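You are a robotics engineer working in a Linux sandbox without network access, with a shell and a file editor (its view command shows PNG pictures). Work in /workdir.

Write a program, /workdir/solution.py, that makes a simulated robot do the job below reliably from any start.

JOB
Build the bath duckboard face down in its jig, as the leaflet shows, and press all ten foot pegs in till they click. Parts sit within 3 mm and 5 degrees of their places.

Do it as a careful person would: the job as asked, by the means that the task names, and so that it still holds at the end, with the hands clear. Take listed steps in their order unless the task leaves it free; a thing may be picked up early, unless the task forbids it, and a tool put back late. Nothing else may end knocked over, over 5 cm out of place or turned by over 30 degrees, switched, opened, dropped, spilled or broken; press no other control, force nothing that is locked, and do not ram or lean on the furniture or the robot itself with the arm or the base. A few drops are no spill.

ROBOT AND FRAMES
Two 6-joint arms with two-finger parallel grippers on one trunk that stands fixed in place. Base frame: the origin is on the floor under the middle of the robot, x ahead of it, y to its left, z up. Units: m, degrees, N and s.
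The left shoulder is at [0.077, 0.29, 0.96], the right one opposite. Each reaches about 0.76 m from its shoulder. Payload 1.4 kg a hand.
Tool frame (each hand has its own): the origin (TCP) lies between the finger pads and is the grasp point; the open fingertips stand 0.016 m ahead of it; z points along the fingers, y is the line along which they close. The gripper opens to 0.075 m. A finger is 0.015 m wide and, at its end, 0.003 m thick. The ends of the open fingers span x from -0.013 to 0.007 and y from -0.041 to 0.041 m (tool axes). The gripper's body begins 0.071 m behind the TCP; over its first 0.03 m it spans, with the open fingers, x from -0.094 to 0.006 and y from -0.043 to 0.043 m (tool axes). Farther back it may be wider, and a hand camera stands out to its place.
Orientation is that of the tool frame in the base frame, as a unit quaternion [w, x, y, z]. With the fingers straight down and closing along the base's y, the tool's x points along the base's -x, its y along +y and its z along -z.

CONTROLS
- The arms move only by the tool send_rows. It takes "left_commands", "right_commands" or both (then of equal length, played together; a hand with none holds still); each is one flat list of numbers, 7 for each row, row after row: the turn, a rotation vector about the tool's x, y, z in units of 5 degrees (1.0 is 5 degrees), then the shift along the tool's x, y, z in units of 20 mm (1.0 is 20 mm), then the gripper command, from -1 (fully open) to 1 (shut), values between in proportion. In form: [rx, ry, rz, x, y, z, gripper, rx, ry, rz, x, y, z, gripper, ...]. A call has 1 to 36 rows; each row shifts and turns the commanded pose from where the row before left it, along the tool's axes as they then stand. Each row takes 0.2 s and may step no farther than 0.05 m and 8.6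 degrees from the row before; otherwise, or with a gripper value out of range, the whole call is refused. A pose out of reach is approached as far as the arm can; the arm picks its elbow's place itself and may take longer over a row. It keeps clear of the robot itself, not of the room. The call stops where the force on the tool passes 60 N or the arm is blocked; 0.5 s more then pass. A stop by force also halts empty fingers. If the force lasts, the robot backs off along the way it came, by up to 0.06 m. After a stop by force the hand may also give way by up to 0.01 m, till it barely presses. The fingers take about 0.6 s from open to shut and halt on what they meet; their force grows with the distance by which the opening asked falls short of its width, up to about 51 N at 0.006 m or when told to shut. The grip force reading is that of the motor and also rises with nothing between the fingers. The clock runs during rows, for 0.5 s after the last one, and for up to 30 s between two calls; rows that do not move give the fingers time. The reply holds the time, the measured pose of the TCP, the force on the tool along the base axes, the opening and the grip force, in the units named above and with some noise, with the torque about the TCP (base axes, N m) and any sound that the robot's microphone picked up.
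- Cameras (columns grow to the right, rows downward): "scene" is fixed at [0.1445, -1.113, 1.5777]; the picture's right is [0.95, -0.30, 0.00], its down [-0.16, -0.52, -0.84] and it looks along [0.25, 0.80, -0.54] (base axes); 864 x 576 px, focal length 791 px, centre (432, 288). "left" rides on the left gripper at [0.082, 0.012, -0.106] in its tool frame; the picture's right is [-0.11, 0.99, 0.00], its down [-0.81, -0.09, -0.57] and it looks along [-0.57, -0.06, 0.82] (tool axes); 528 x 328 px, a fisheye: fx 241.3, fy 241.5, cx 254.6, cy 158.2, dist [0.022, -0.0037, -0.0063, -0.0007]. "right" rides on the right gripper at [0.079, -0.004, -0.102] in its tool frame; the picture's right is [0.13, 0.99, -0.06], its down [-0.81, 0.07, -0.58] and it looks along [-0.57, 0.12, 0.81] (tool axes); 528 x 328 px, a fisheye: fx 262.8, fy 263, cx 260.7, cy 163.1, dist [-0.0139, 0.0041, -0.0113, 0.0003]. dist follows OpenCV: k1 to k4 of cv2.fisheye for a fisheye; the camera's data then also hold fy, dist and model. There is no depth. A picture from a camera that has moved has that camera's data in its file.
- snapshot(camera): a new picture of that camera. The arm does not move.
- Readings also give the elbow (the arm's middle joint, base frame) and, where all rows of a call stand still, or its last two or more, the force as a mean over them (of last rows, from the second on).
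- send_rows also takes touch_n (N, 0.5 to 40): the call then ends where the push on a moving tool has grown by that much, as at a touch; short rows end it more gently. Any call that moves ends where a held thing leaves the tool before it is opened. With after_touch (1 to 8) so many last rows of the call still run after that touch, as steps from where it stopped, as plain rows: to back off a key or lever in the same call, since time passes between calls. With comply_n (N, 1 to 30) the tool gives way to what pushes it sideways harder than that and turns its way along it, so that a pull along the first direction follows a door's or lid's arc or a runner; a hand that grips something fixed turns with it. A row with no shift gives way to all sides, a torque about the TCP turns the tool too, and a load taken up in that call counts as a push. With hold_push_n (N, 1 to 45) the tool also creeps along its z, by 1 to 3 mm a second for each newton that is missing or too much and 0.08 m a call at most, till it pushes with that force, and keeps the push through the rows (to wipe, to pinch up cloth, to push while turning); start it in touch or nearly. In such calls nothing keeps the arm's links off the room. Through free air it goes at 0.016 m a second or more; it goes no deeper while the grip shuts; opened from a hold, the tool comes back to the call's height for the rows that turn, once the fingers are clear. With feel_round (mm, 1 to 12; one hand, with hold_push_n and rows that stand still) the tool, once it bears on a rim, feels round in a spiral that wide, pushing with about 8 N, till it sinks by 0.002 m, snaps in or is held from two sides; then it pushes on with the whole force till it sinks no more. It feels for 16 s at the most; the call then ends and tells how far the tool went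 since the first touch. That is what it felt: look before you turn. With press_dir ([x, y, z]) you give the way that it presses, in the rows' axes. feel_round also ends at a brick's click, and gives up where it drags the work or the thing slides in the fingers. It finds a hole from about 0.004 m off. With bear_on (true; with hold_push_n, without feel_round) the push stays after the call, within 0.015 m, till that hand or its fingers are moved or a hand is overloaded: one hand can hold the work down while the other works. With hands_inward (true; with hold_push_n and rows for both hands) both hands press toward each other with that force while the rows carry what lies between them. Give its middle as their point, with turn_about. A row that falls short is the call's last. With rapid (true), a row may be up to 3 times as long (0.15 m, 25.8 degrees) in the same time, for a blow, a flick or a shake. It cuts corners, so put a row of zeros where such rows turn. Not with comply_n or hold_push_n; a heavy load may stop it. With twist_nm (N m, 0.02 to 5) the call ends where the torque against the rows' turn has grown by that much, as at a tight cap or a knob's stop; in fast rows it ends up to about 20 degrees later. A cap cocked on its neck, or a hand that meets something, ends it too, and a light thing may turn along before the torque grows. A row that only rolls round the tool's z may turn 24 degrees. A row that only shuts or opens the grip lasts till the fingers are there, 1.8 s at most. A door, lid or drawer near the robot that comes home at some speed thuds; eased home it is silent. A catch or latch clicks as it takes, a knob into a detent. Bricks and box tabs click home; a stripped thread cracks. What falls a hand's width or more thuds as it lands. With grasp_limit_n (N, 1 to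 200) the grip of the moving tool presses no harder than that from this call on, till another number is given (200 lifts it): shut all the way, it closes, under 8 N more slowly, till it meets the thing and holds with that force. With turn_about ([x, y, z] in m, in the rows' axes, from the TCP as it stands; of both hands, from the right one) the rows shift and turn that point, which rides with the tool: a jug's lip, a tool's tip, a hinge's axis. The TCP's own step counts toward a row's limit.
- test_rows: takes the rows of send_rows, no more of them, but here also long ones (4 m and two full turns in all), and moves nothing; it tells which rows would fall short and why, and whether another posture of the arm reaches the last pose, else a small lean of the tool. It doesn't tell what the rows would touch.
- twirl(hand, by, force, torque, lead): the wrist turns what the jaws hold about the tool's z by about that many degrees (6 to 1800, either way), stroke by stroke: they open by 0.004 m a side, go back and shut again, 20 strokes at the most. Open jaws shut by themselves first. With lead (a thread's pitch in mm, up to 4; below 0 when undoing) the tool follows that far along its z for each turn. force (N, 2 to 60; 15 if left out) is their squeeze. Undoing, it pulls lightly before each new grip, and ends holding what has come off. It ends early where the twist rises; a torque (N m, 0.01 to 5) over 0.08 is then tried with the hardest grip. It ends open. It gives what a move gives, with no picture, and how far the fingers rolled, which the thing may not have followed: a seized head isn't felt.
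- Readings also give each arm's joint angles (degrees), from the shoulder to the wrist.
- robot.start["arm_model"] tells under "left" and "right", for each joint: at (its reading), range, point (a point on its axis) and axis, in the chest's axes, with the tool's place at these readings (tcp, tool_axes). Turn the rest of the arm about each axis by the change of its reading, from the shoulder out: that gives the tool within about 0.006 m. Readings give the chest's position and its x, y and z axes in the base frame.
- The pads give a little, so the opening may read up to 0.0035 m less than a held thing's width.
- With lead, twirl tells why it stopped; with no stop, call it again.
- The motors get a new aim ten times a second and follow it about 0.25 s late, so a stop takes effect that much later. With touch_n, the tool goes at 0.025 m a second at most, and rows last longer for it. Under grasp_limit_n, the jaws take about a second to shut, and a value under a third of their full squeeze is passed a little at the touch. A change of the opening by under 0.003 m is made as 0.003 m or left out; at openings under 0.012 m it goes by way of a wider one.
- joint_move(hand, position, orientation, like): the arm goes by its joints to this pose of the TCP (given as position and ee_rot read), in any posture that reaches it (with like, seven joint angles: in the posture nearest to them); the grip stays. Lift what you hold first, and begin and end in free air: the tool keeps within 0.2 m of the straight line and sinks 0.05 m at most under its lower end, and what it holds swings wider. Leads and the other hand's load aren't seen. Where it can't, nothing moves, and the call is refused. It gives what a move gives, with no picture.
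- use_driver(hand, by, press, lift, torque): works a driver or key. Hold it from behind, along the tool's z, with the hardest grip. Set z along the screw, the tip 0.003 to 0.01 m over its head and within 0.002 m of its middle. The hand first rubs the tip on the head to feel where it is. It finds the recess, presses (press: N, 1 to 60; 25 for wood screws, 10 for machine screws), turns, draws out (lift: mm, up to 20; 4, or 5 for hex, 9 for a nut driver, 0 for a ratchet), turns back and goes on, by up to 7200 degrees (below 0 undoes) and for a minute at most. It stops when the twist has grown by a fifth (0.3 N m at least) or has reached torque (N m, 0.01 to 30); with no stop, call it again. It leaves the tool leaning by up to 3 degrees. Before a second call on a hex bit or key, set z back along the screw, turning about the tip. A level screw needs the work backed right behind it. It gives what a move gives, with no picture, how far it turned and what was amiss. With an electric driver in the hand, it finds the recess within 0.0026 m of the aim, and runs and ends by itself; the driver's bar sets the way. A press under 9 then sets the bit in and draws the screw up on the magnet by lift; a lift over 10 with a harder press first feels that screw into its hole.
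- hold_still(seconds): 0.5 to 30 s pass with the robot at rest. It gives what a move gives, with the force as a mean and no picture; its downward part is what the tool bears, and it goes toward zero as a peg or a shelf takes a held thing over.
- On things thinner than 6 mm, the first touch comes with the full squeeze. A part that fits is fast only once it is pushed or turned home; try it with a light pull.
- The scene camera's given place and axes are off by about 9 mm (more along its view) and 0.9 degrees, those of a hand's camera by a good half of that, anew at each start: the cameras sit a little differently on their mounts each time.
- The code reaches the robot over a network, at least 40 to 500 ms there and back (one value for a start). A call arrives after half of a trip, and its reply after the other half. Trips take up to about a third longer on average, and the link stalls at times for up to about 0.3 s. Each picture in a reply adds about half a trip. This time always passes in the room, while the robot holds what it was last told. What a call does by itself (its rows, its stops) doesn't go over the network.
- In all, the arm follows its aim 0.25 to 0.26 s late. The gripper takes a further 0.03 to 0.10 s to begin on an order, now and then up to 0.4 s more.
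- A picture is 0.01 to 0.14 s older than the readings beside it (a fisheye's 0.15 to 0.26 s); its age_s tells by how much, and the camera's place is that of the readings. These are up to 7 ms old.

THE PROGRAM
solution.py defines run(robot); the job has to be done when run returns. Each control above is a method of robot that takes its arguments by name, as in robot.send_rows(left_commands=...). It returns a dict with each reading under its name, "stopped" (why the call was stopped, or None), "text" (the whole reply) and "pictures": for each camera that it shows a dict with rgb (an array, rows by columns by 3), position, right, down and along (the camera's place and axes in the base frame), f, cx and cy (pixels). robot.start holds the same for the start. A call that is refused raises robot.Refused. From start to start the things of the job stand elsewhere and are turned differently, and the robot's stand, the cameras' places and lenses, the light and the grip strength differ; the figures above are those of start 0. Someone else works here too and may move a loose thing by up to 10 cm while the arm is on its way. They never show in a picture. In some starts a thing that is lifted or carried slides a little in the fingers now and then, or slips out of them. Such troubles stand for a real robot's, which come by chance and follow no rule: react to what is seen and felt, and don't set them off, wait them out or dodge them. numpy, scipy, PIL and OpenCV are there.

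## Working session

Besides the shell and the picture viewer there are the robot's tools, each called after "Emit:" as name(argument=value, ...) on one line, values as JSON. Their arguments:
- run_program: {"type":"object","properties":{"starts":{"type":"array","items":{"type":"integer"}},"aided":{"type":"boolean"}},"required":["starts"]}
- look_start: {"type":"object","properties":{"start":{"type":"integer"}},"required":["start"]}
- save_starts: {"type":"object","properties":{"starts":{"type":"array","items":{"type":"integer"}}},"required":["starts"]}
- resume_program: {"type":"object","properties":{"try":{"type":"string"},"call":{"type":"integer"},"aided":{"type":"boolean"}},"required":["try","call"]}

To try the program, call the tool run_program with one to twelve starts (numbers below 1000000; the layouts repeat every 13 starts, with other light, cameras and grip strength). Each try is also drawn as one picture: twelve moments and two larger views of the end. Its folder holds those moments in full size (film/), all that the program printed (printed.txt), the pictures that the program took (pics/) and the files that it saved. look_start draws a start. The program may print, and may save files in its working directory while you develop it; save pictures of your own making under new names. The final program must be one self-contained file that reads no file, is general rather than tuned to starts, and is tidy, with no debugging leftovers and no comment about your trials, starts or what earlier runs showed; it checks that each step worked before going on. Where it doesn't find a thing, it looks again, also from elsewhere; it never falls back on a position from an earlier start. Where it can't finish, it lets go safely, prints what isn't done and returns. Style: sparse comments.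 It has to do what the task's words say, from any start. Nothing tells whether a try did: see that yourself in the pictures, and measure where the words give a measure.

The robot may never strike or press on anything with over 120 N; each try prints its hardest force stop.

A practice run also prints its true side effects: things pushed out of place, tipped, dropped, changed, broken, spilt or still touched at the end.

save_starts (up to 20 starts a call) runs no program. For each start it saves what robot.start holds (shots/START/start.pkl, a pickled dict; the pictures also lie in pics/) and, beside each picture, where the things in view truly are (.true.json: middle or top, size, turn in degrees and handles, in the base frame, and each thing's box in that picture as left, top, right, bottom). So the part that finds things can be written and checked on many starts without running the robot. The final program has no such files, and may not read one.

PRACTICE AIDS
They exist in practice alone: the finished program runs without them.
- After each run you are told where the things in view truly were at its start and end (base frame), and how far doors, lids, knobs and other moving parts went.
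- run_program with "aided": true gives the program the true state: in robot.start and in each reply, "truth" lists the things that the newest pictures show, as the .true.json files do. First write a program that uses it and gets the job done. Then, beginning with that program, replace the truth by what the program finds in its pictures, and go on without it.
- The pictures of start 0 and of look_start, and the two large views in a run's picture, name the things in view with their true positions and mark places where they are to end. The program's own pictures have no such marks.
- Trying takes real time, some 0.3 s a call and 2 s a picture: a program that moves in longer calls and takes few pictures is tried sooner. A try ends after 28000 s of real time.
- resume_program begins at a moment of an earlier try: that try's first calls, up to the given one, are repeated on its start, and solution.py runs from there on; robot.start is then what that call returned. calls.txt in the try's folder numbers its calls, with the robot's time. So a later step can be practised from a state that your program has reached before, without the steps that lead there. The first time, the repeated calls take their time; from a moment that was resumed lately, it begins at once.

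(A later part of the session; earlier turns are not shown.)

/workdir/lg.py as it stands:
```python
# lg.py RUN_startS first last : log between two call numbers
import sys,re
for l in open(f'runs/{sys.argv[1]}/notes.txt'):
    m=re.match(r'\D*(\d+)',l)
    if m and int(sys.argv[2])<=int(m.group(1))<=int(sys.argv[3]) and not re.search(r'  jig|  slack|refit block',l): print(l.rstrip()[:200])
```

View /workdir/v/a.png

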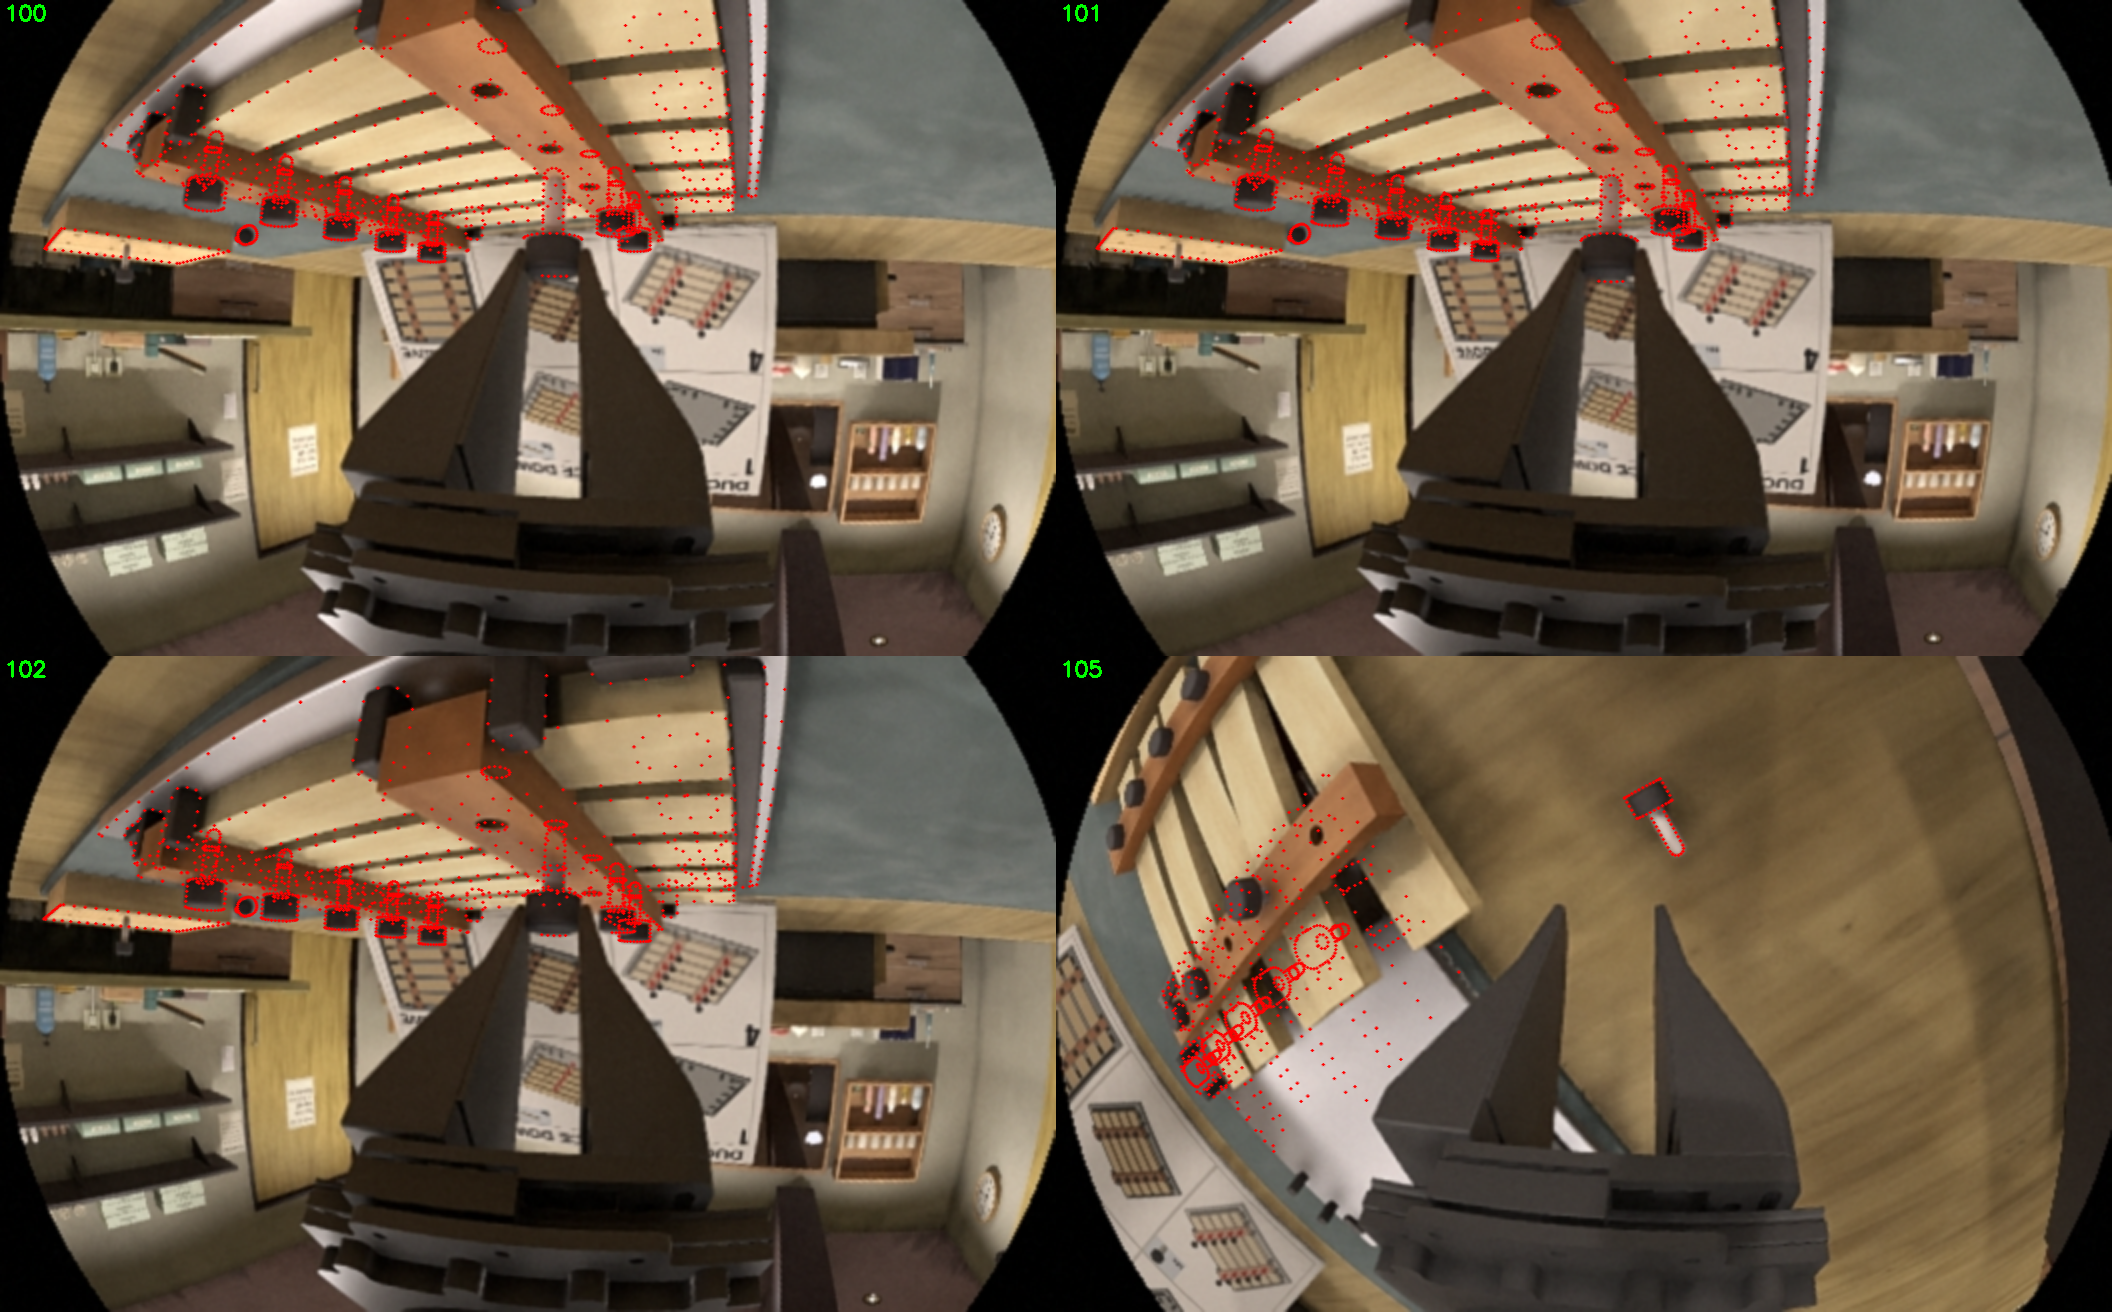

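```bash
cd /workdir && cat t88.py t89.py; cat src/main.py; cat src/debug.py
```

```text
import re,glob,numpy as np,pickle
H=[]
for f in sorted(glob.glob('runs/0[45][0-9]_start*/notes.txt')):
    if int(f[5:8])<47: continue
    h=None
    for l in open(f):
        w=l.split()
        if len(w)<4: continue
        n=[float(x) for x in re.findall(r'-?\d+\.?\d*',' '.join(w[4:]))]
        if w[3]=='HOP': h=dict(run=f[5:17],c=w[0],kind=w[4],side=w[8],tries=[],push=[],tilt=None,click=False,goal=w[-1]); H.append(h)
        elif h is None: continue
        elif w[3]=='put': h['tilt']=n[1]; h['q']=n[3:]
        elif w[3]=='try': h['tries'].append(dict(aim=n[:2],above=n[4:7],landed=n[7:10],deeper=None))
        elif w[3]=='deeper': h['tries'][-1]['deeper']=n
        elif w[3]=='push': h['push'].append(n); h['click']|=n[-1]>0
H=[h for h in H if h['tries']]
pickle.dump(H,open('hops.pkl','wb'))
print(len(H),'inserts; clicks',sum(h['click'] for h in H))
for lo,hi in((0,30),(30,45),(45,55),(55,70)):
    S=[h for h in H if lo<=h['tilt']<hi]; n=np.array([len(h['tries']) for h in S])
    print('tilt',lo,hi,len(S),'tries',np.bincount(n),'noclick',sum(not h['click'] for h in S))
ok=[h for h in H if h['click']]
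pc=lambda a:np.percentile(a,[0,1,5,25,50,75,95,99,100],axis=0).T.round(1)
print('landed ok\n',pc([h['tries'][-1]['landed'] for h in ok]))
print('deeper ok\n',pc([h['tries'][-1]['deeper'] for h in ok]))
print('deeper-landed ok\n',pc([np.subtract(h['tries'][-1]['deeper'],h['tries'][-1]['landed']) for h in ok]))
print('push ok\n',pc([p[1:4] for h in ok for p in h['push']]))
print('landed miss\n',pc([t['landed'] for h in H for t in h['tries'][:-1]]))
print('failed deepers')
for h in H:
    if any(t['deeper'] for t in h['tries'][:-1]) or not h['click']:
        print(h['run'],h['c'],h['kind'],round(h['tilt']),h['click'],' '.join(f"({t['landed'][0]:.0f},{t['landed'][1]:.0f}){t['landed'][2]:.1f}"+(f">{t['deeper'][2]:.1f}" if t['deeper'] else '') for t in h['tries'])[:260], '' if h['click'] else [p[1:4] for p in h['push'][:3]])
import pickle,numpy as np,cv2
H=pickle.load(open('hops.pkl','rb'))
im=np.full((520,1300,3),255,np.uint8)
for col,(k,name) in enumerate(((0,'push15'),(1,'push19'),(2,'push22'))):
    P=lambda x,z:(int(col*430+340+x*18),int(180-z*18))
    for g in range(-15,10,5):
        cv2.line(im,P(g,9),P(g,-17),(220,220,220)); cv2.line(im,P(-18,g),P(4,g),(220,220,220)); cv2.putText(im,str(g),P(g,-18),0,.4,(0,0,0)); cv2.putText(im,str(g),P(-18,g),0,.4,(0,0,0))
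    for h in H:
        if len(h['push'])>k:
            x,y,z=h['push'][k][1:4]
            if h['click']: cv2.circle(im,P(x,z),2,(200,0,0) if h['tilt']>45 else (0,160,0),-1)
            else: cv2.circle(im,P(x,z),4,(0,0,255),-1); cv2.putText(im,h['run'][-3:],P(x+.3,z),0,.4,(0,0,255))
cv2.imwrite('v/a.png',im)


def run(robot):
    job = Pegger(robot)
    try:
        job.seek_jig()
        for arm in job.arms:
            job.calibrate(arm)
        job.lay_all("slat")
        job.lay_all("batten")
        job.press_all()
    except Exception as trouble:
        note(traceback.format_exc())
        print("Stopped:", trouble)
    for arm in job.arms:
        with contextlib.suppress(Failure, robot.Refused):
            if arm.held:
                job.recover(arm)
            job.park(arm)
    missing = {kind: job.seated(kind).count(None) if job.jig else "all" for kind in ("slat", "batten")}
    missing["peg"] = 2 * len(BATTEN_HOLES) - job.clicked
    undone = [f"{count} {kind}(s)" for kind, count in missing.items() if count]
    print("Not in place: " + ", ".join(undone) if undone else "The duckboard is built, and all ten pegs have clicked.")


import json, pickle, time, traceback, os
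U6 = np.array([1 / DEG] * 3 + [1e3] * 3)
KEPT, CALLS, PENDING = [], [0, 0], []
def fmt(x):
    if isinstance(x, (float, np.floating)): return f'{x:.2f}'
    if isinstance(x, (np.ndarray, list, tuple)) and np.asarray(x).dtype.kind in 'fib': return '[' + ' '.join(f'{v:.1f}' if abs(v) >= 1 else f'{v:.2f}' for v in np.ravel(x)) + ']'
    return str(x)
NOTES = open('notes.txt', 'w') if 'runs' in os.getcwd() or not os.path.exists('dev.py') else None
def note(*a):
    print(f'c{CALLS[0]} t{CALLS[1]:.0f} p{len(KEPT) + len(PENDING) - 1}', *map(fmt, a), file=NOTES, flush=True)
TRUTH = []
def true(name, point):
    near = [np.array(t['centre']) for t in TRUTH if name in t['name']]
    return min(near, key=lambda c: norm(c - point)) * 1000 if near else ''
def flush():
    for bench, view in PENDING:
        v = copy.copy(view); v.rgb = np.uint8(v.rgb + .5); v.usable = np.packbits(v.usable > .5)
        KEPT.append((v, [(t.kind, t.T.copy()) for t in bench.things if t.kind != 'furniture'], bench.scale, bench.level, {a.side: (a.T, a.width) for a in bench.arms}))
    PENDING.clear()
def keep(bench, view):
    flush(); PENDING.append((bench, view))
class Spy:
    def __init__(s, robot): s.r = robot; s.start = robot.start; s.Refused = robot.Refused
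    def __getattr__(s, name):
        def call(**kw):
            flush(); CALLS[0] += 1
            reply = getattr(s.r, name)(**kw)
            CALLS[1] = reply.get('clock', CALLS[1]); TRUTH[:] = reply.get('truth') or []
            for line in reply.get('text', '').split('\n'):
                if name != 'snapshot' and not line.startswith(('clock', 'left_', 'right_', 'chest', 'left joints', 'right joints', 'stops so')): note('SAID', line)
            return reply
        return call
def checkpoint(bench, name):
    robot = bench.robot; bench.robot = None; sweep = bench.sweep; bench.sweep = None
    for a in bench.arms: a.robot = None
    pickle.dump(flat(bench), open(f'{name}.pkl', 'wb')); note('CHECKPOINT', name)
    bench.robot = robot; bench.sweep = sweep
    for a in bench.arms: a.robot = robot
def flat(x, seen=None):
    seen = {} if seen is None else seen
    if id(x) in seen: return seen[id(x)]
    if type(x).__name__ in globals() and hasattr(x, '__dict__'):
        d = seen[id(x)] = {'__class__': type(x).__name__}; d.update({k: flat(v, seen) for k, v in vars(x).items()}); return d
    if type(x) is dict: return {k: flat(v, seen) for k, v in x.items()}
    if isinstance(x, (list, tuple)): return [flat(v, seen) for v in x]
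    return x
def unflat(x, seen=None):
    seen = {} if seen is None else seen
    if id(x) in seen: return seen[id(x)]
    if isinstance(x, dict) and '__class__' in x:
        o = seen[id(x)] = object.__new__(globals()[x['__class__']]); vars(o).update({k: unflat(v, seen) for k, v in x.items() if k != '__class__'}); return o
    if type(x) is dict: return {k: unflat(v, seen) for k, v in x.items()}
    if isinstance(x, list): return [unflat(v, seen) for v in x]
    return x
def restore(robot, path):
    bench = unflat(pickle.load(open(path, 'rb'))); bench.robot = robot
    for a in bench.arms: a.robot = robot
    if robot: robot.start = {'pictures': {c: dict(json.load(open(os.path.dirname(path) + f'/pics/000_{c}.json')), rgb=cv2.imread(os.path.dirname(path) + f'/pics/000_{c}.png')[..., ::-1]) for c in ('scene', 'left', 'right')}}
    for k, v in dict(jig_lost=False, berth=np.eye(4), beyond={True:0.,False:0.}).items(): vars(bench).setdefault(k, v)
    for a in bench.arms: vars(a).setdefault('clicks', 0)
    for t in bench.things: vars(t).setdefault('face', 0)
    return bench
def run(robot, inner=globals().get('run')):
    t0 = time.time(); c0 = time.process_time()
    try: inner(Spy(robot))
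    except Exception: note(traceback.format_exc()); print(traceback.format_exc()[-500:])
    finally:
        flush(); pickle.dump(flat(KEPT), open('kept.pkl', 'wb')); note('real', time.time() - t0, 'cpu', time.process_time() - c0)
```

```bash
cd /workdir && cat > t94.py <<'E'
import re,glob,numpy as np
P=[]
for f in sorted(glob.glob('runs/0[4-9][0-9]_start*/notes.txt')):
    if int(f[5:8])<45: continue
    h=None
    for l in open(f):
        w=l.split()
        if len(w)<4: continue
        n=[float(x) for x in re.findall(r'-?\d+\.?\d*',' '.join(w[4:]))]
        if w[3]=='HOP': h=dict(run=f[5:].split('/')[0],c=w[0],kind=w[4],push=[],tilt=None,click=False,eased=None,after=[],deeper=None,n=0); P.append(h)
        elif h is None: continue
        elif h['eased'] is not None:
            if len(h['after'])<2 and (w[3]=='FAILED' or w[3:5]==['refit','peg']): h['after'].append(' '.join(w[2:]))
        elif w[3]=='put': h['tilt']=n[1]
        elif w[3]=='try': h['n']+=1
        elif w[3]=='deeper': h['deeper']=n
        elif w[3]=='push': h['push'].append(n); h['click']|=n[-1]>0
        elif w[3]=='eased': h['eased']=n
P=[h for h in P if h['push']]
print(len(P))
sc=lambda h:max(p[3]-.6*p[1] for p in h['push'])
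ok=[h for h in P if h['click']]
print(np.percentile([sc(h) for h in ok],[50,90,99,99.5,100]))
for h in sorted(ok,key=sc)[-6:]: print('ok',h['run'],h['c'],h['tilt'],round(sc(h),1),h['deeper'],[p[1:4] for p in h['push'][:3]])
for h in P:
    if not h['click']: print(h['run'],h['c'],h['kind'],h['tilt'],h['n'],'score',[round(p[3]-.6*p[1],1) for p in h['push']],'deeper',h['deeper'],'p0',h['push'][0][1:4],'eased',h['eased'],h['after'])
E
python t94.py
```

```text
936
[-0.9     2.32    4.3316  5.5008 10.    ]
ok 054_start187 c199 30.77 5.3 [-4.6, -1.4, -9.3] [[-7.1, -1.6, 1.0], [-7.4, -1.9, -1.9], [-8.7, -1.5, -8.5]]
ok 062_start215 c194 34.88 5.8 [-6.1, -2.3, -11.9] [[-7.2, -4.1, 1.5], [-6.2, -4.8, -5.6], [-7.5, -5.7, -15.2]]
ok 061_start18205 c170 30.4 6.6 [-3.7, -0.43, -10.2] [[-7.2, -0.97, 2.3], [-7.8, -0.92, -0.64], [-9.7, -0.91, -7.0]]
ok 049_start163 c257 20.56 7.8 [-2.6, 0.99, -11.4] [[-4.1, -0.01, 5.3], [-5.6, -0.02, 3.4], [-7.2, 1.1, 0.34]]
ok 045_start132 c342 28.87 9.4 [-3.1, 0.7, -9.3] [[-8.3, 0.53, 4.4], [-10.2, 0.68, -2.2], [-10.5, 0.54, -7.8]]
ok 051_start168 c582 51.1 10.0 [-2.7, -1.3, -9.5] [[-8.5, -3.3, 4.9], [-10.7, -3.8, -0.21], [-10.9, -4.2, -3.8]]
045_start132 c246 L 64.21 1 score [9.4, 6.2, 6.3, 5.7, 5.7] deeper [-1.5, 1.9, -6.3] p0 [-2.3, 0.81, 8.0] eased None []
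045_start132 c418 L -36.22 1 score [-4.9, -7.1, -7.9, -8.1, -7.9, -11.2, -10.4, -12.4] deeper [-3.5, -2.1, -16.9] p0 [-0.99, -10.0, -5.5] eased [0.1, -6.6, 3.2] ['p105 refit peg 0.68 15 [0.38 8.7 0.00 1.1 0.45 8.0]']
045_start137 c187 U 36.49 1 score [11.4, 8.3, 6.8, 6.1, 6.0, 6.5, 6.4, 7.0] deeper [-0.76, -0.7, -6.9] p0 [-2.6, -2.4, 9.8] eased [2.4, -0.38, 17.4] ['p73 refit peg 0.94 30 [-0.96 0.20 -0.00 -0.41 -0.28 0.74]']
045_start137 c470 L 55.55 1 score [1.8, 0.5, -1.7] deeper [-1.1, -1.5, -8.8] p0 [-3.9, -4.4, -0.54] eased None []
047_start147 c241 U 36.51 1 score [1.3] deeper [-2.5, -0.45, -8.2] p0 [-4.8, -1.4, -1.6] eased [-0.86, 0.14, 0.74] []
047_start148 c408 L 55.48 1 score [2.0, 0.4] deeper [-4.0, -0.33, -9.2] p0 [-8.9, 0.83, -3.3] eased [-2.2, -0.39, 3.5] ['p111 refit peg 0.74 14 [-0.72 13.0 0.00 -0.96 -0.04 -0.69]']
047_start151 c667 L 56.29 1 score [5.6, 3.5] deeper [-6.1, -1.1, -7.4] p0 [-8.6, -2.3, 0.41] eased [-3.2, -0.25, 5.8] ['p150 refit peg 0.72 18 [0.00 -4.3 -0.00 0.69 -0.10 0.54]']
049_start163 c186 U 42.98 1 score [9.9, 7.1, 6.3, 6.1, 5.8, 6.4, 6.0, 6.2] deeper [-0.25, -0.72, -7.2] p0 [-2.5, -3.1, 8.4] eased [1.7, -0.41, 16.6] ['p73 refit peg 0.89 34 [0.35 0.95 -0.00 0.88 0.09 -0.12]']
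051_start174 c256 U 27.6 5 score [4.5, -1.1, -2.8, -2.7, -2.6, -4.1, -2.9, -6.1] deeper [-3.9, 0.63, -7.4] p0 [-0.1, -0.3, 4.4] eased [-0.07, 0.52, -0.01] ['p84 refit peg 0.91 10 [0.26 -8.5 0.00 0.06 0.11 2.2]']
054_start184 c462 L 61.66 5 score [11.7, 9.5, 9.6, 10.1, 9.7] deeper [-2.0, 2.4, -8.7] p0 [-11.7, -0.3, 4.7] eased [-8.7, 10.2, 12.0] ['p118 refit peg 0.84 27 [0.44 -0.65 0.00 0.87 0.10 -0.20]', 'p118 FAILED the peg is not in its hole 15.00']
055_start188 c337 L 54.61 1 score [-5.2, -7.7, -8.9, -7.4, -7.4, -7.3, -7.2, -7.0] deeper [-2.4, 1.5, -12.4] p0 [-3.9, 2.3, -7.5] eased [-2.2, 0.4, 2.9] ['p98 refit peg 0.92 11 [0.01 -1.7 -0.00 0.13 -0.09 1.5]']
055_start189 c455 L 54.86 3 score [4.6, 2.9, 0.7] deeper [-4.7, -0.83, -8.5] p0 [-7.2, -3.2, 0.24] eased [-2.9, -1.2, 5.1] ['p106 refit peg 0.56 14 [-1.3 0.27 0.00 -1.1 -0.20 0.10]', 'p106 FAILED a pose was out of reach 29.70']
055_start193 c497 L 63.9 6 score [11.6, 7.2, 5.7, 5.9, 5.7] deeper [-9.6, -0.31, -9.1] p0 [-11.1, -1.8, 4.9] eased [-2.4, -2.5, 15.6] ['p122 refit peg 0.00 0 [0.00 0.00 0.00 0.00 0.00 0.00]']
055_start193 c760 L 58.66 1 score [3.8, 4.1, 4.0, 4.0, 4.5, 5.0, 3.5, 5.8] deeper [-21.3, -1.8, -27.2] p0 [-26.7, -3.0, -12.2] eased [-23.3, 7.4, -3.4] ['p197 refit peg 1.00 10 [-0.37 -3.8 -0.00 0.42 -0.17 0.16]']
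058_start202 c458 L 53.96 1 score [3.8, 1.8, 0.1] deeper [-3.0, -0.47, -8.5] p0 [-6.9, -2.6, -0.36] eased [-1.3, -0.15, 5.3] ['p108 refit peg 0.45 9 [0.68 13.0 -0.00 0.00 0.23 -2.4]', 'p108 FAILED a pose was out of reach 29.70']
061_start5204 c438 L 63.67 18 score [8.6] deeper [-8.1, -0.46, -8.9] p0 [-5.1, -0.5, 5.5] eased [-0.56, -0.72, 12.4] ['p110 refit peg 0.84 21 [-0.32 -3.7 -0.00 -0.01 -0.28 1.1]', 'p110 FAILED the peg is not in its hole 14.30']
062_start219 c386 L 50.5 6 score [9.0] deeper [-4.1, -0.58, -8.9] p0 [-9.7, -1.5, 3.2] eased [-5.3, 1.0, 8.6] ['p102 refit peg 0.93 26 [1.2 3.8 -0.00 1.6 0.34 -0.13]', 'p102 FAILED the peg is not in its hole 14.40']
062_start219 c453 L 56.18 1 score [7.1, 7.2, 7.5, 7.4, 8.0, 7.3, 8.7] deeper [-24.9, -1.8, -27.1] p0 [-30.8, -3.3, -11.4] eased [-26.7, 6.7, -3.1] ['p110 refit peg 1.00 12 [1.1 -0.45 0.00 0.78 0.27 -0.20]', 'p110 FAILED the peg is not in its hole 13.50']
062_start219 c764 L 59.41 1 score [1.5, -0.8, -0.7, -0.8, 0.0, 0.4, 0.8, 0.2] deeper [-20.6, 0.87, -28.0] p0 [-25.0, 1.9, -13.5] eased [-15.1, -16.4, -6.1] ['p203 refit peg 0.79 15 [0.30 -2.9 0.00 1.2 -0.00 0.11]']
062_start219 c847 L 47.66 1 score [13.1] deeper [-31.7, -5.4, -26.8] p0 [-64.4, -5.4, -25.5] eased [-35.3, 6.8, -5.4] ['p219 refit peg 1.00 37 [0.60 0.72 -0.00 -0.13 0.34 -0.60]', 'p219 FAILED the peg is not in its hole 13.50']
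062_start219 c872 L 54.18 1 score [9.6] deeper [-27.8, -2.8, -27.5] p0 [-34.1, -3.3, -10.9] eased [-28.3, 6.3, -5.5] ['p224 refit peg 0.90 9 [0.20 1.6 -0.00 0.01 -0.01 -0.71]', 'p224 FAILED the peg is not in its hole 13.90']
```

```bash
cd /workdir && python lg.py 062_start221 474 506 | cut -c1-200; python lg.py 062_start221 606 630 | cut -c1-200; python show.py 062_start221 2 2 - 123 124 125 126; cat src/x25.py src/x26.py; cat show.py
```

```text
c474 t1434 p122 deeper [-4.8 -0.95 -9.5]
c475 t1438 p122 SAID heard: snap
c475 t1438 p122 push 15 [-6.5 -1.4 -5.7] [5.8 0.44 12.2]  1
c476 t1440 p122 eased [-2.4 0.25 0.67]
c478 t1444 p122 CHECKPOINT peg9
c478 t1444 p122 routes [15.1]
c478 t1444 p122 HOP L [623.9 -295.2 759.6] right tilt 24.74 lean -8.00 open 26.00 lay-by
c484 t1471 p123 at grasp [-0.11 -1.2 0.14 -7.2 1.6 -0.77] dz 3.49
c485 t1473 p123 closed 0.00
c485 t1473 p123 FAILED the fingers did not close on the peg 0.00
c490 t1488 p124 found peg L [621.8 -303.8 757.7] [-0.22 -0.96 -0.18] 0.78 47
c490 t1488 p124 routes [18.8]
c490 t1488 p124 HOP L [622.9 -299.0 758.6] right tilt 25.00 lean 0.00 open 26.00 lay-by
c495 t1510 p125 at grasp [0.06 -1.7 -0.09 -11.1 -0.68 -3.1] dz 7.45
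c496 t1512 p125 closed 0.00
c496 t1512 p125 FAILED the fingers did not close on the peg 0.00
c500 t1524 p126 found peg L [623.7 -304.1 757.2] [-0.21 -0.96 -0.20] 0.76 44
c614 t1934 p175 routes [23.1]
c614 t1934 p175 HOP L [624.7 -299.3 758.2] right tilt 25.00 lean 0.00 open 26.00 lay-by
c618 t1955 p176 at grasp [0.02 -1.0 0.11 -7.0 -1.7 -3.6] dz 6.20
c619 t1957 p176 closed 0.00
c619 t1957 p176 FAILED the fingers did not close on the peg 0.00
c624 t1977 p177 real 3273.91 cpu 216.27


def run(robot):
    start = robot.start
    job = restore(robot, '/workdir/runs/055_start193/peg9.pkl')
    if start["clock"] > 1600:
        for arm in job.arms:
            arm.read(start)
            arm.resync()
        job.forget(job.loose_pegs())
        job.inspect(job.mouth(7))
    for _ in range(7):
        if not job.open_sockets():
            break
        with contextlib.suppress(Failure):
            job.survey_pegs()
            job.move_peg(*job.next_hop())
    print(job.clicked)


def run(robot):
    start = robot.start
    job = restore(robot, '/workdir/runs/059_start204/peg9.pkl')
    if start["clock"] > 9999:
        for arm in job.arms:
            arm.read(start)
            arm.resync()
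        job.forget(job.loose_pegs())
        job.inspect(job.mouth(7))
    for _ in range(7):
        if not job.open_sockets():
            break
        with contextlib.suppress(Failure):
            job.survey_pegs()
            job.move_peg(*job.next_hop())
    print(job.clicked)
# show.py START|RUNDIR cols zoom [c(rop)|r(aw)|-] pic numbers...
from dev import *
K=kept(sys.argv[1]); z=float(sys.argv[3]); o=sys.argv[4]; ims=[]
for a in sys.argv[5:]:
  for i in (range(int(a.split(':')[0]),min(len(K),int(a.split(':')[1])+1)) if ':' in a else [int(a)]):
    v,th,s=K[i][:3]; im=draw(v,[] if 'r' in o else [(shape_of(k,s),T) for k,T in th],z)
    if v.dist is None: im=cv2.resize(im,None,fx=.57,fy=.57,interpolation=cv2.INTER_AREA)
    if 'c' in o: im=im[int(80*z):int(240*z),int(165*z):int(355*z)]
    im=im.copy(); cv2.putText(im,str(i),(4,20),0,.7,(0,255,0),2); ims.append(im)
mont(ims,'v/a.png',int(sys.argv[2]))
```

View /workdir/v/a.png

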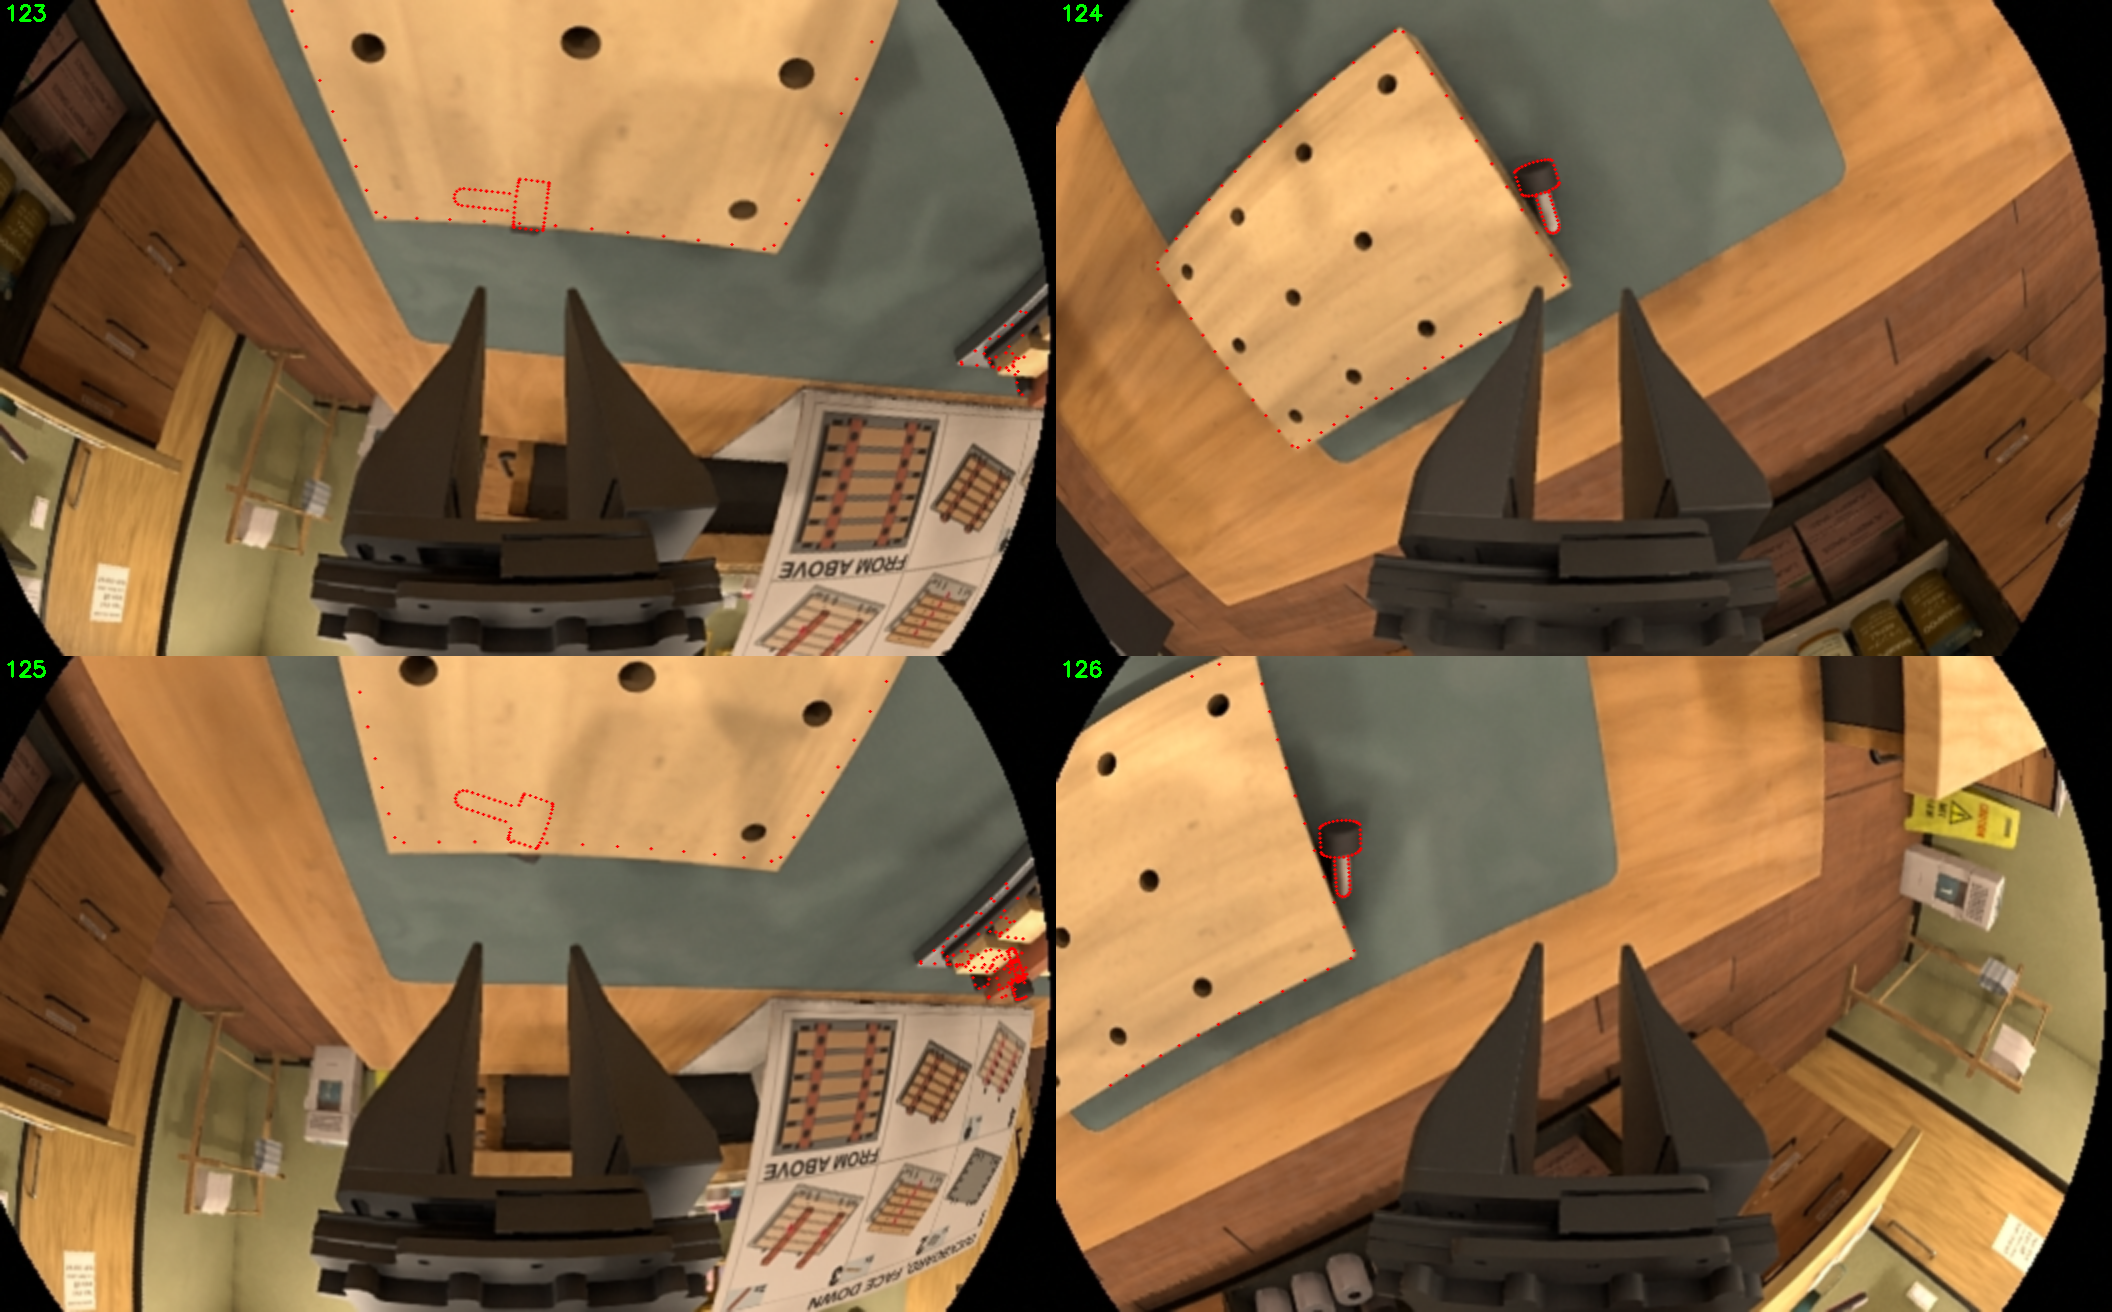

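```bash
cd /workdir && cat src/plan.py; sed -n 1,40p src/shapes.py; grep -n "def block_shape" -A8 src/shapes.py; grep -n "FINGER" -A6 src/shapes.py | head -70; ls runs/062_start221
```

```text
class Thing:
    def __init__(self, kind, shape, T, face=0, support=1.0):
        self.kind, self.shape, self.T, self.face, self.support = kind, shape, T, face, support
        self.doubt, self.sure = None, True

    @property
    def place(self):
        return self.T[:3, 3]

    def lumps(self):
        """Short convex pieces that together cover it."""
        pieces = []
        for box in self.shape.boxes:
            count = int(box[3] / 0.012) + 1
            pieces += [apply(self.T, box[:3] + box[3:] * ([2 * k + 1 - count, 0, 0] + CORNERS) / [count, 1, 1])
                       for k in range(count)]
        return pieces


def solid(size, T):
    shape = Shape()
    shape.box([0, 0, 0], size, ANY, 1.0)
    return Thing("furniture", shape.done(), T)


def hand_balls(width):
    """Points (tool frame) with radii that outline the hand, its camera and its wrist."""
    balls = []
    for z in (16, 12, 7, 2, -4, -11, -20, -30, -41, -52):
        back, thick = np.interp(-z, [-16, 11, 52], [-6, -30, -68]), np.interp(-z, [-16, 11, 52], [3, 7.7, 24.5])
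        for x, y in itertools.product(np.linspace(7, back, 3 if z > 5 else 5), (0, thick)):
            balls += [[x, side * (500 * width + y), z, 0 if z > 0 else 2] for side in (-1, 1)]
    balls += [[x, y, -73, 7] for x in (-92, -45, 4) for y in np.linspace(-45, 45, 7)]
    balls += [[79, y, -120, 22] for y in (-6, 14)] + [[40, 0, -135, 12], [-44, 0, -120, 45], [-44, 0, -190, 50]]
    return np.array(balls) / 1000


def clearance(poses, balls, things, floor):
    """Least distance of the balls from the things and the floor, for each pose."""
    points = apply(poses, balls[:, :3])
    gaps = np.minimum(points[..., 2] - floor, 0.1)
    for thing in things:
        local = apply(inv(thing.T), points)
        near = (np.abs(local) < (np.abs(thing.shape.boxes[:, :3]) + thing.shape.boxes[:, 3:]).max(0) + 0.07).all(-1)
        gaps[near] = np.minimum(gaps[near], thing.shape.distance(local[near]))
    return (gaps - balls[:, 3]).min(-1, initial=0.1)


def strain(arm, poses, lift=0.04):
    """A cost that grows near the joints' limits, at these poses and just above them."""
    room = np.inf
    for q in (arm.motors(poses), arm.motors(shift(lift * UP) @ poses)):
        room = np.minimum(room, np.minimum(q - LOWEST, HIGHEST - q))
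    cost = (np.maximum(1 - room / (np.array([10, 10, 22, 10, 15, 15]) * DEG), 0) ** 2).sum(-1)
    return np.where(room.min(-1) > 1.5 * DEG, 2 * cost, np.inf)


def crowding(gap, wanted=0.003):
    return np.where(gap > -0.0015, 3 * np.maximum(1 - gap / wanted, 0) ** 2, np.inf)


def cheapest(costs, extra):
    """Index and cost of the best choice; the dear extra cost is worked out only as far as needed."""
    order = np.argsort(costs)[:np.isfinite(costs).sum()]
    best, least = None, np.inf
    for first in range(0, min(len(order), 3000), 100):
        some = order[first:first + 100]
        if costs[some[0]] >= least:
            break
        total = costs[some] + extra(some)
        if total.min() < least:
            best, least = some[total.argmin()], total.min()
    return best, least


def choices(*axes):
    return [axis.ravel() for axis in np.meshgrid(*axes, indexing="ij")]


def fingertips(width):
    return np.array([[x, side * width / 2, 0.016] for x in (-0.005, 0.007) for side in (-1, 1)])


def tips_at(R, middle, lowest, width):
    """Tool poses with the pads' ends over a point and the lowest fingertip corner at a height."""
    T = pose(R, middle - R @ PADS)
    T[..., 2, 3] = lowest - (R[..., 2, :] @ fingertips(width).T).min(-1)
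    return T


DARK, BRIGHT, ANY = 1, -1, 0
CORNERS = np.mgrid[-1:2:2, -1:2:2, -1:2:2].reshape(3, -1).T
PLATE, MAT = 0.010, 0.008
PITCH, SPAN = 0.042, 0.065
SLAT, BATTEN, BLOCK = (0.24, 0.032, 0.014), (0.224, 0.024, 0.018), (0.173, 0.126, 0.025)
NOTCH, BORE = 0.004, 0.00345
POST, POSTS = (0.0075, 0.009, 0.0206), (0.0165, 0.108)  # a post's size, and its place from a batten's middle
HEAD_R, HEAD_H, SHANK_R, PEG_L = 0.0085, 0.010, 0.003, 0.032
HEAD = -HEAD_H / 2 * UP
SLAT_HOLES = np.array([[-SPAN, 0, 0], [SPAN, 0, 0]])
BATTEN_HOLES = np.array([[k * PITCH, 0, 0] for k in range(-2, 3)])
BLOCK_HOLES = np.array([[(k // 3 - 1.5) * 0.048, (1 - k % 3) * 0.048, 0] for k in range(10)])


class Shape:
    """Edge samples of a rigid thing, and the boxes it is made of. Its origin is the middle of its top."""

    def __init__(self, scale=1.0):
        self.scale, self.rows, self.boxes = scale, [], []

    def edge(self, a, b, faces, outward, kind, gap):
        length = norm(b - a)
        count = max(1, int(length / gap))
        margin = min(0.0025, 0.4 * length) / length
        for t in (np.linspace(margin, 1 - margin, count) if count > 1 else [0.5]):
            self.rows.append(np.concatenate([a + t * (b - a), (b - a) / length, *faces, outward, [kind]]))

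    def box(self, centre, size, kind, gap, top_only=False):
        centre, half, axes = np.asarray(centre, float), np.asarray(size) / 2, np.eye(3)
        self.boxes.append(np.r_[centre, half])
        for k, i, j in ((0, 1, 2), (1, 0, 2), (2, 0, 1)):
            for a, b in itertools.product((-axes[i], axes[i]), (-axes[j], axes[j])):
                middle, along = centre + half * (a + b), half[k] * axes[k]
                if not top_only:
                    self.edge(middle - along, middle + along, (a, b), a + b, kind, gap)
                elif b[2] > 0:
                    self.edge(middle - along, middle + along, (UP, -UP), a, kind, gap)

batten.pkl
calls.txt
film
film.png
kept.pkl
notes.txt
peg1.pkl
peg2.pkl
peg3.pkl
peg4.pkl
peg5.pkl
peg6.pkl
peg7.pkl
peg8.pkl
peg9.pkl
pics
printed.txt
slat.pkl
solution.py
```

```bash
cd /workdir && cat t90.py; cat dev.py | head -60; grep -n "def note_block" -A16 src/job.py
```

```text
from dev import *
j=restore(None,'runs/059_start204/peg9.pkl')
print(j.level,[ (p.place.round(3),-p.T[:3,2].round(2)) for p in j.loose_pegs()], j.open_sockets(), j.snags)
p=j.loose_pegs()[0]
for arm in j.arms:
    for name,T,real in (('peg',p.T,True),('sock',shift(j.mouth(7)+HEAD_H*UP),False)):
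        t,b=j.grip_costs(arm,T,real); print(arm.side,name,{k*5:round(t[k],1) for k in range(HOLDS) if np.isfinite(t[k])})
arm=j.arms[1]
for poses,opening,costs,holds in peg_grasps(p.T,j.scale,True):
    s=j.posture(arm,poses); a=np.isfinite(s); print(opening,len(poses),a.sum())
    if a.any():
        g=j.gap(poses[a],opening,[],min(apply(p.T,HEAD)[2]-HEAD_R,j.level)-.004); print(' gap',np.sort(g)[::-1][:5].round(4),'tilts',np.unique((np.arccos(-poses[a][:,2,2])/DEG).round()))
for tilt in range(10,75,5):
    T=tips_at(tool_axes(0.,tilt*DEG),apply(p.T,HEAD),j.level,0.03); print(tilt,(arm.motors(T)/DEG).round(),strain(arm,T))
print(LOWEST/DEG,HIGHEST/DEG)
import pickle,json,glob,sys,os
for f in [f for f in 'kin cam shapes fit find belief arm plan world job pegs debug'.split() if os.path.exists(f'/workdir/src/{f}.py')]:
    exec(open(f'/workdir/src/{f}.py').read())
from mont import mont
np.set_printoptions(precision=4,suppress=True,linewidth=170)
def truth(s):
    th={}
    for c in ['scene','left','right']:
        for t in json.load(open(f'/workdir/shots/{s}/pics/000_{c}.true.json'))['things']: th[(t['name'],tuple(t['centre']))]=t
    return list(th.values())
def start(s): return pickle.load(open(f'/workdir/shots/{s}/start.pkl','rb'))
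def bgr(a): return np.ascontiguousarray(np.clip(a,0,255).astype(np.uint8)[...,::-1])
def tool0(st,side):
    m=st['arm_model'][side]
    return pose(Rotation.from_matrix(np.array(m['tool_axes']).T).as_matrix(), np.array(m['tcp']) + [0, 0, 0.96])
def survey(s):
    d=pickle.load(open(f'/workdir/runs/007_start{s}/log.pkl','rb'))
    return d['start'],[e for e in d['log'] if e['kind']=='pic']

def qread(r,side):
    a=np.array(r[side+'_joint angles'])[[0,1,3,4,5,6]]; a[4]-=90
    q=a*DEG*([-1,1,1,1,1,-1] if side=='left' else [1,1,1,1,-1,1])
    T=forward(side,q);J=jacobian(side,q); w=r[side+'_ee_rot']
    e=np.r_[(r[side+'_position']-T[:3,3])/1e-4,rotvec(Rotation.from_quat(w[1:]+w[:1]).as_matrix()@T[:3,:3].T)/8e-4,np.zeros(6)]
    return q+np.linalg.lstsq(np.r_[J[:3]/1e-4,J[3:]/8e-4,np.eye(6)/6e-4],e,rcond=None)[0]
def draw(v,items,k=2,mask=False):
    im=cv2.resize(bgr(v.rgb*(0.6+0.4*v.usable[...,None]) if mask else v.rgb),None,fx=k,fy=k,interpolation=cv2.INTER_CUBIC)
    for S,T in items:
        for u in (trace(v,S,T)[1]+0.5)*k-0.5: cv2.circle(im,tuple(int(round(x*8)) for x in u),8,(0,0,255),-1,cv2.LINE_AA,3)
    return im
def jig_truth(th):
    j=[t for t in th if 'jig' in t['name']][0]; s=(j['size'][0]+j['size'][1])/0.51
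    return pose(rot([0,0,j['yaw']*DEG]),j['centre'][:2]+[j['foot_top_z'][0]+0.010*s]),s
U6=np.array([1/DEG]*3+[1e3]*3)
def shape_of(kind,s):
    return {'jig':lambda:jig_shape(s),'slat':lambda:drilled_shape(s,SLAT,SLAT_HOLES),'batten':lambda:drilled_shape(s,BATTEN,BATTEN_HOLES),'block':lambda:drilled_shape(s,BLOCK,[]),'peg':lambda:PegShape(s)}[kind]()
def rundir(r): return sorted(glob.glob(f'/workdir/runs/*_start{r}'))[-1] if '_' not in str(r) else f'/workdir/runs/{r}'
def kept(r):
    K=unflat(pickle.load(open(rundir(r)+'/kept.pkl','rb')))
    class L:
        def __len__(s): return len(K)
        def __getitem__(s,i):
            v=copy.copy(K[i][0]); v.usable=np.float32(np.unpackbits(v.usable)).reshape(v.rgb.shape[:2]); v.rgb=np.float32(v.rgb); return [v]+K[i][1:]
    return L()
65:    def note_block(self, view):
66-        found = find_block(view.without(self.lumps_of("jig", "slat")), self.level, self.scale)
67-        note("block", found.support, found.count, found.T[:3, 3] * 1000, yaw_of(found.T) / DEG)
68-        if found.support > 0.68 and found.count > 32:
69-            top = view.on_level(found.T[:3, 3], self.level + BLOCK[2] * self.scale)
70-            T = pose(about(2, wrap(yaw_of(found.T), np.pi)), top)
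71-            self.forget(self.all_of("block"))
72-            self.things.append(Thing("block", drilled_shape(self.scale, BLOCK, []), T))
73-
74-    def lacking(self, kind):
75-        return len(self.all_of(kind)) < len(self.seats(kind))
76-
77-    def plain_bar(self, view, kind, least, tried=()):
78-        """A missing bar that shows no holes in this view and lies where none of the tried ones does, or None."""
79-        if self.lacking(kind):
80-            known = self.lumps_of(kind, "batten", "block") + [lump for bar in tried for lump in bar.lumps()]
81-            found, face = find_plain_bar(view, kind, self.scale, self.level + 0.02, known)
```

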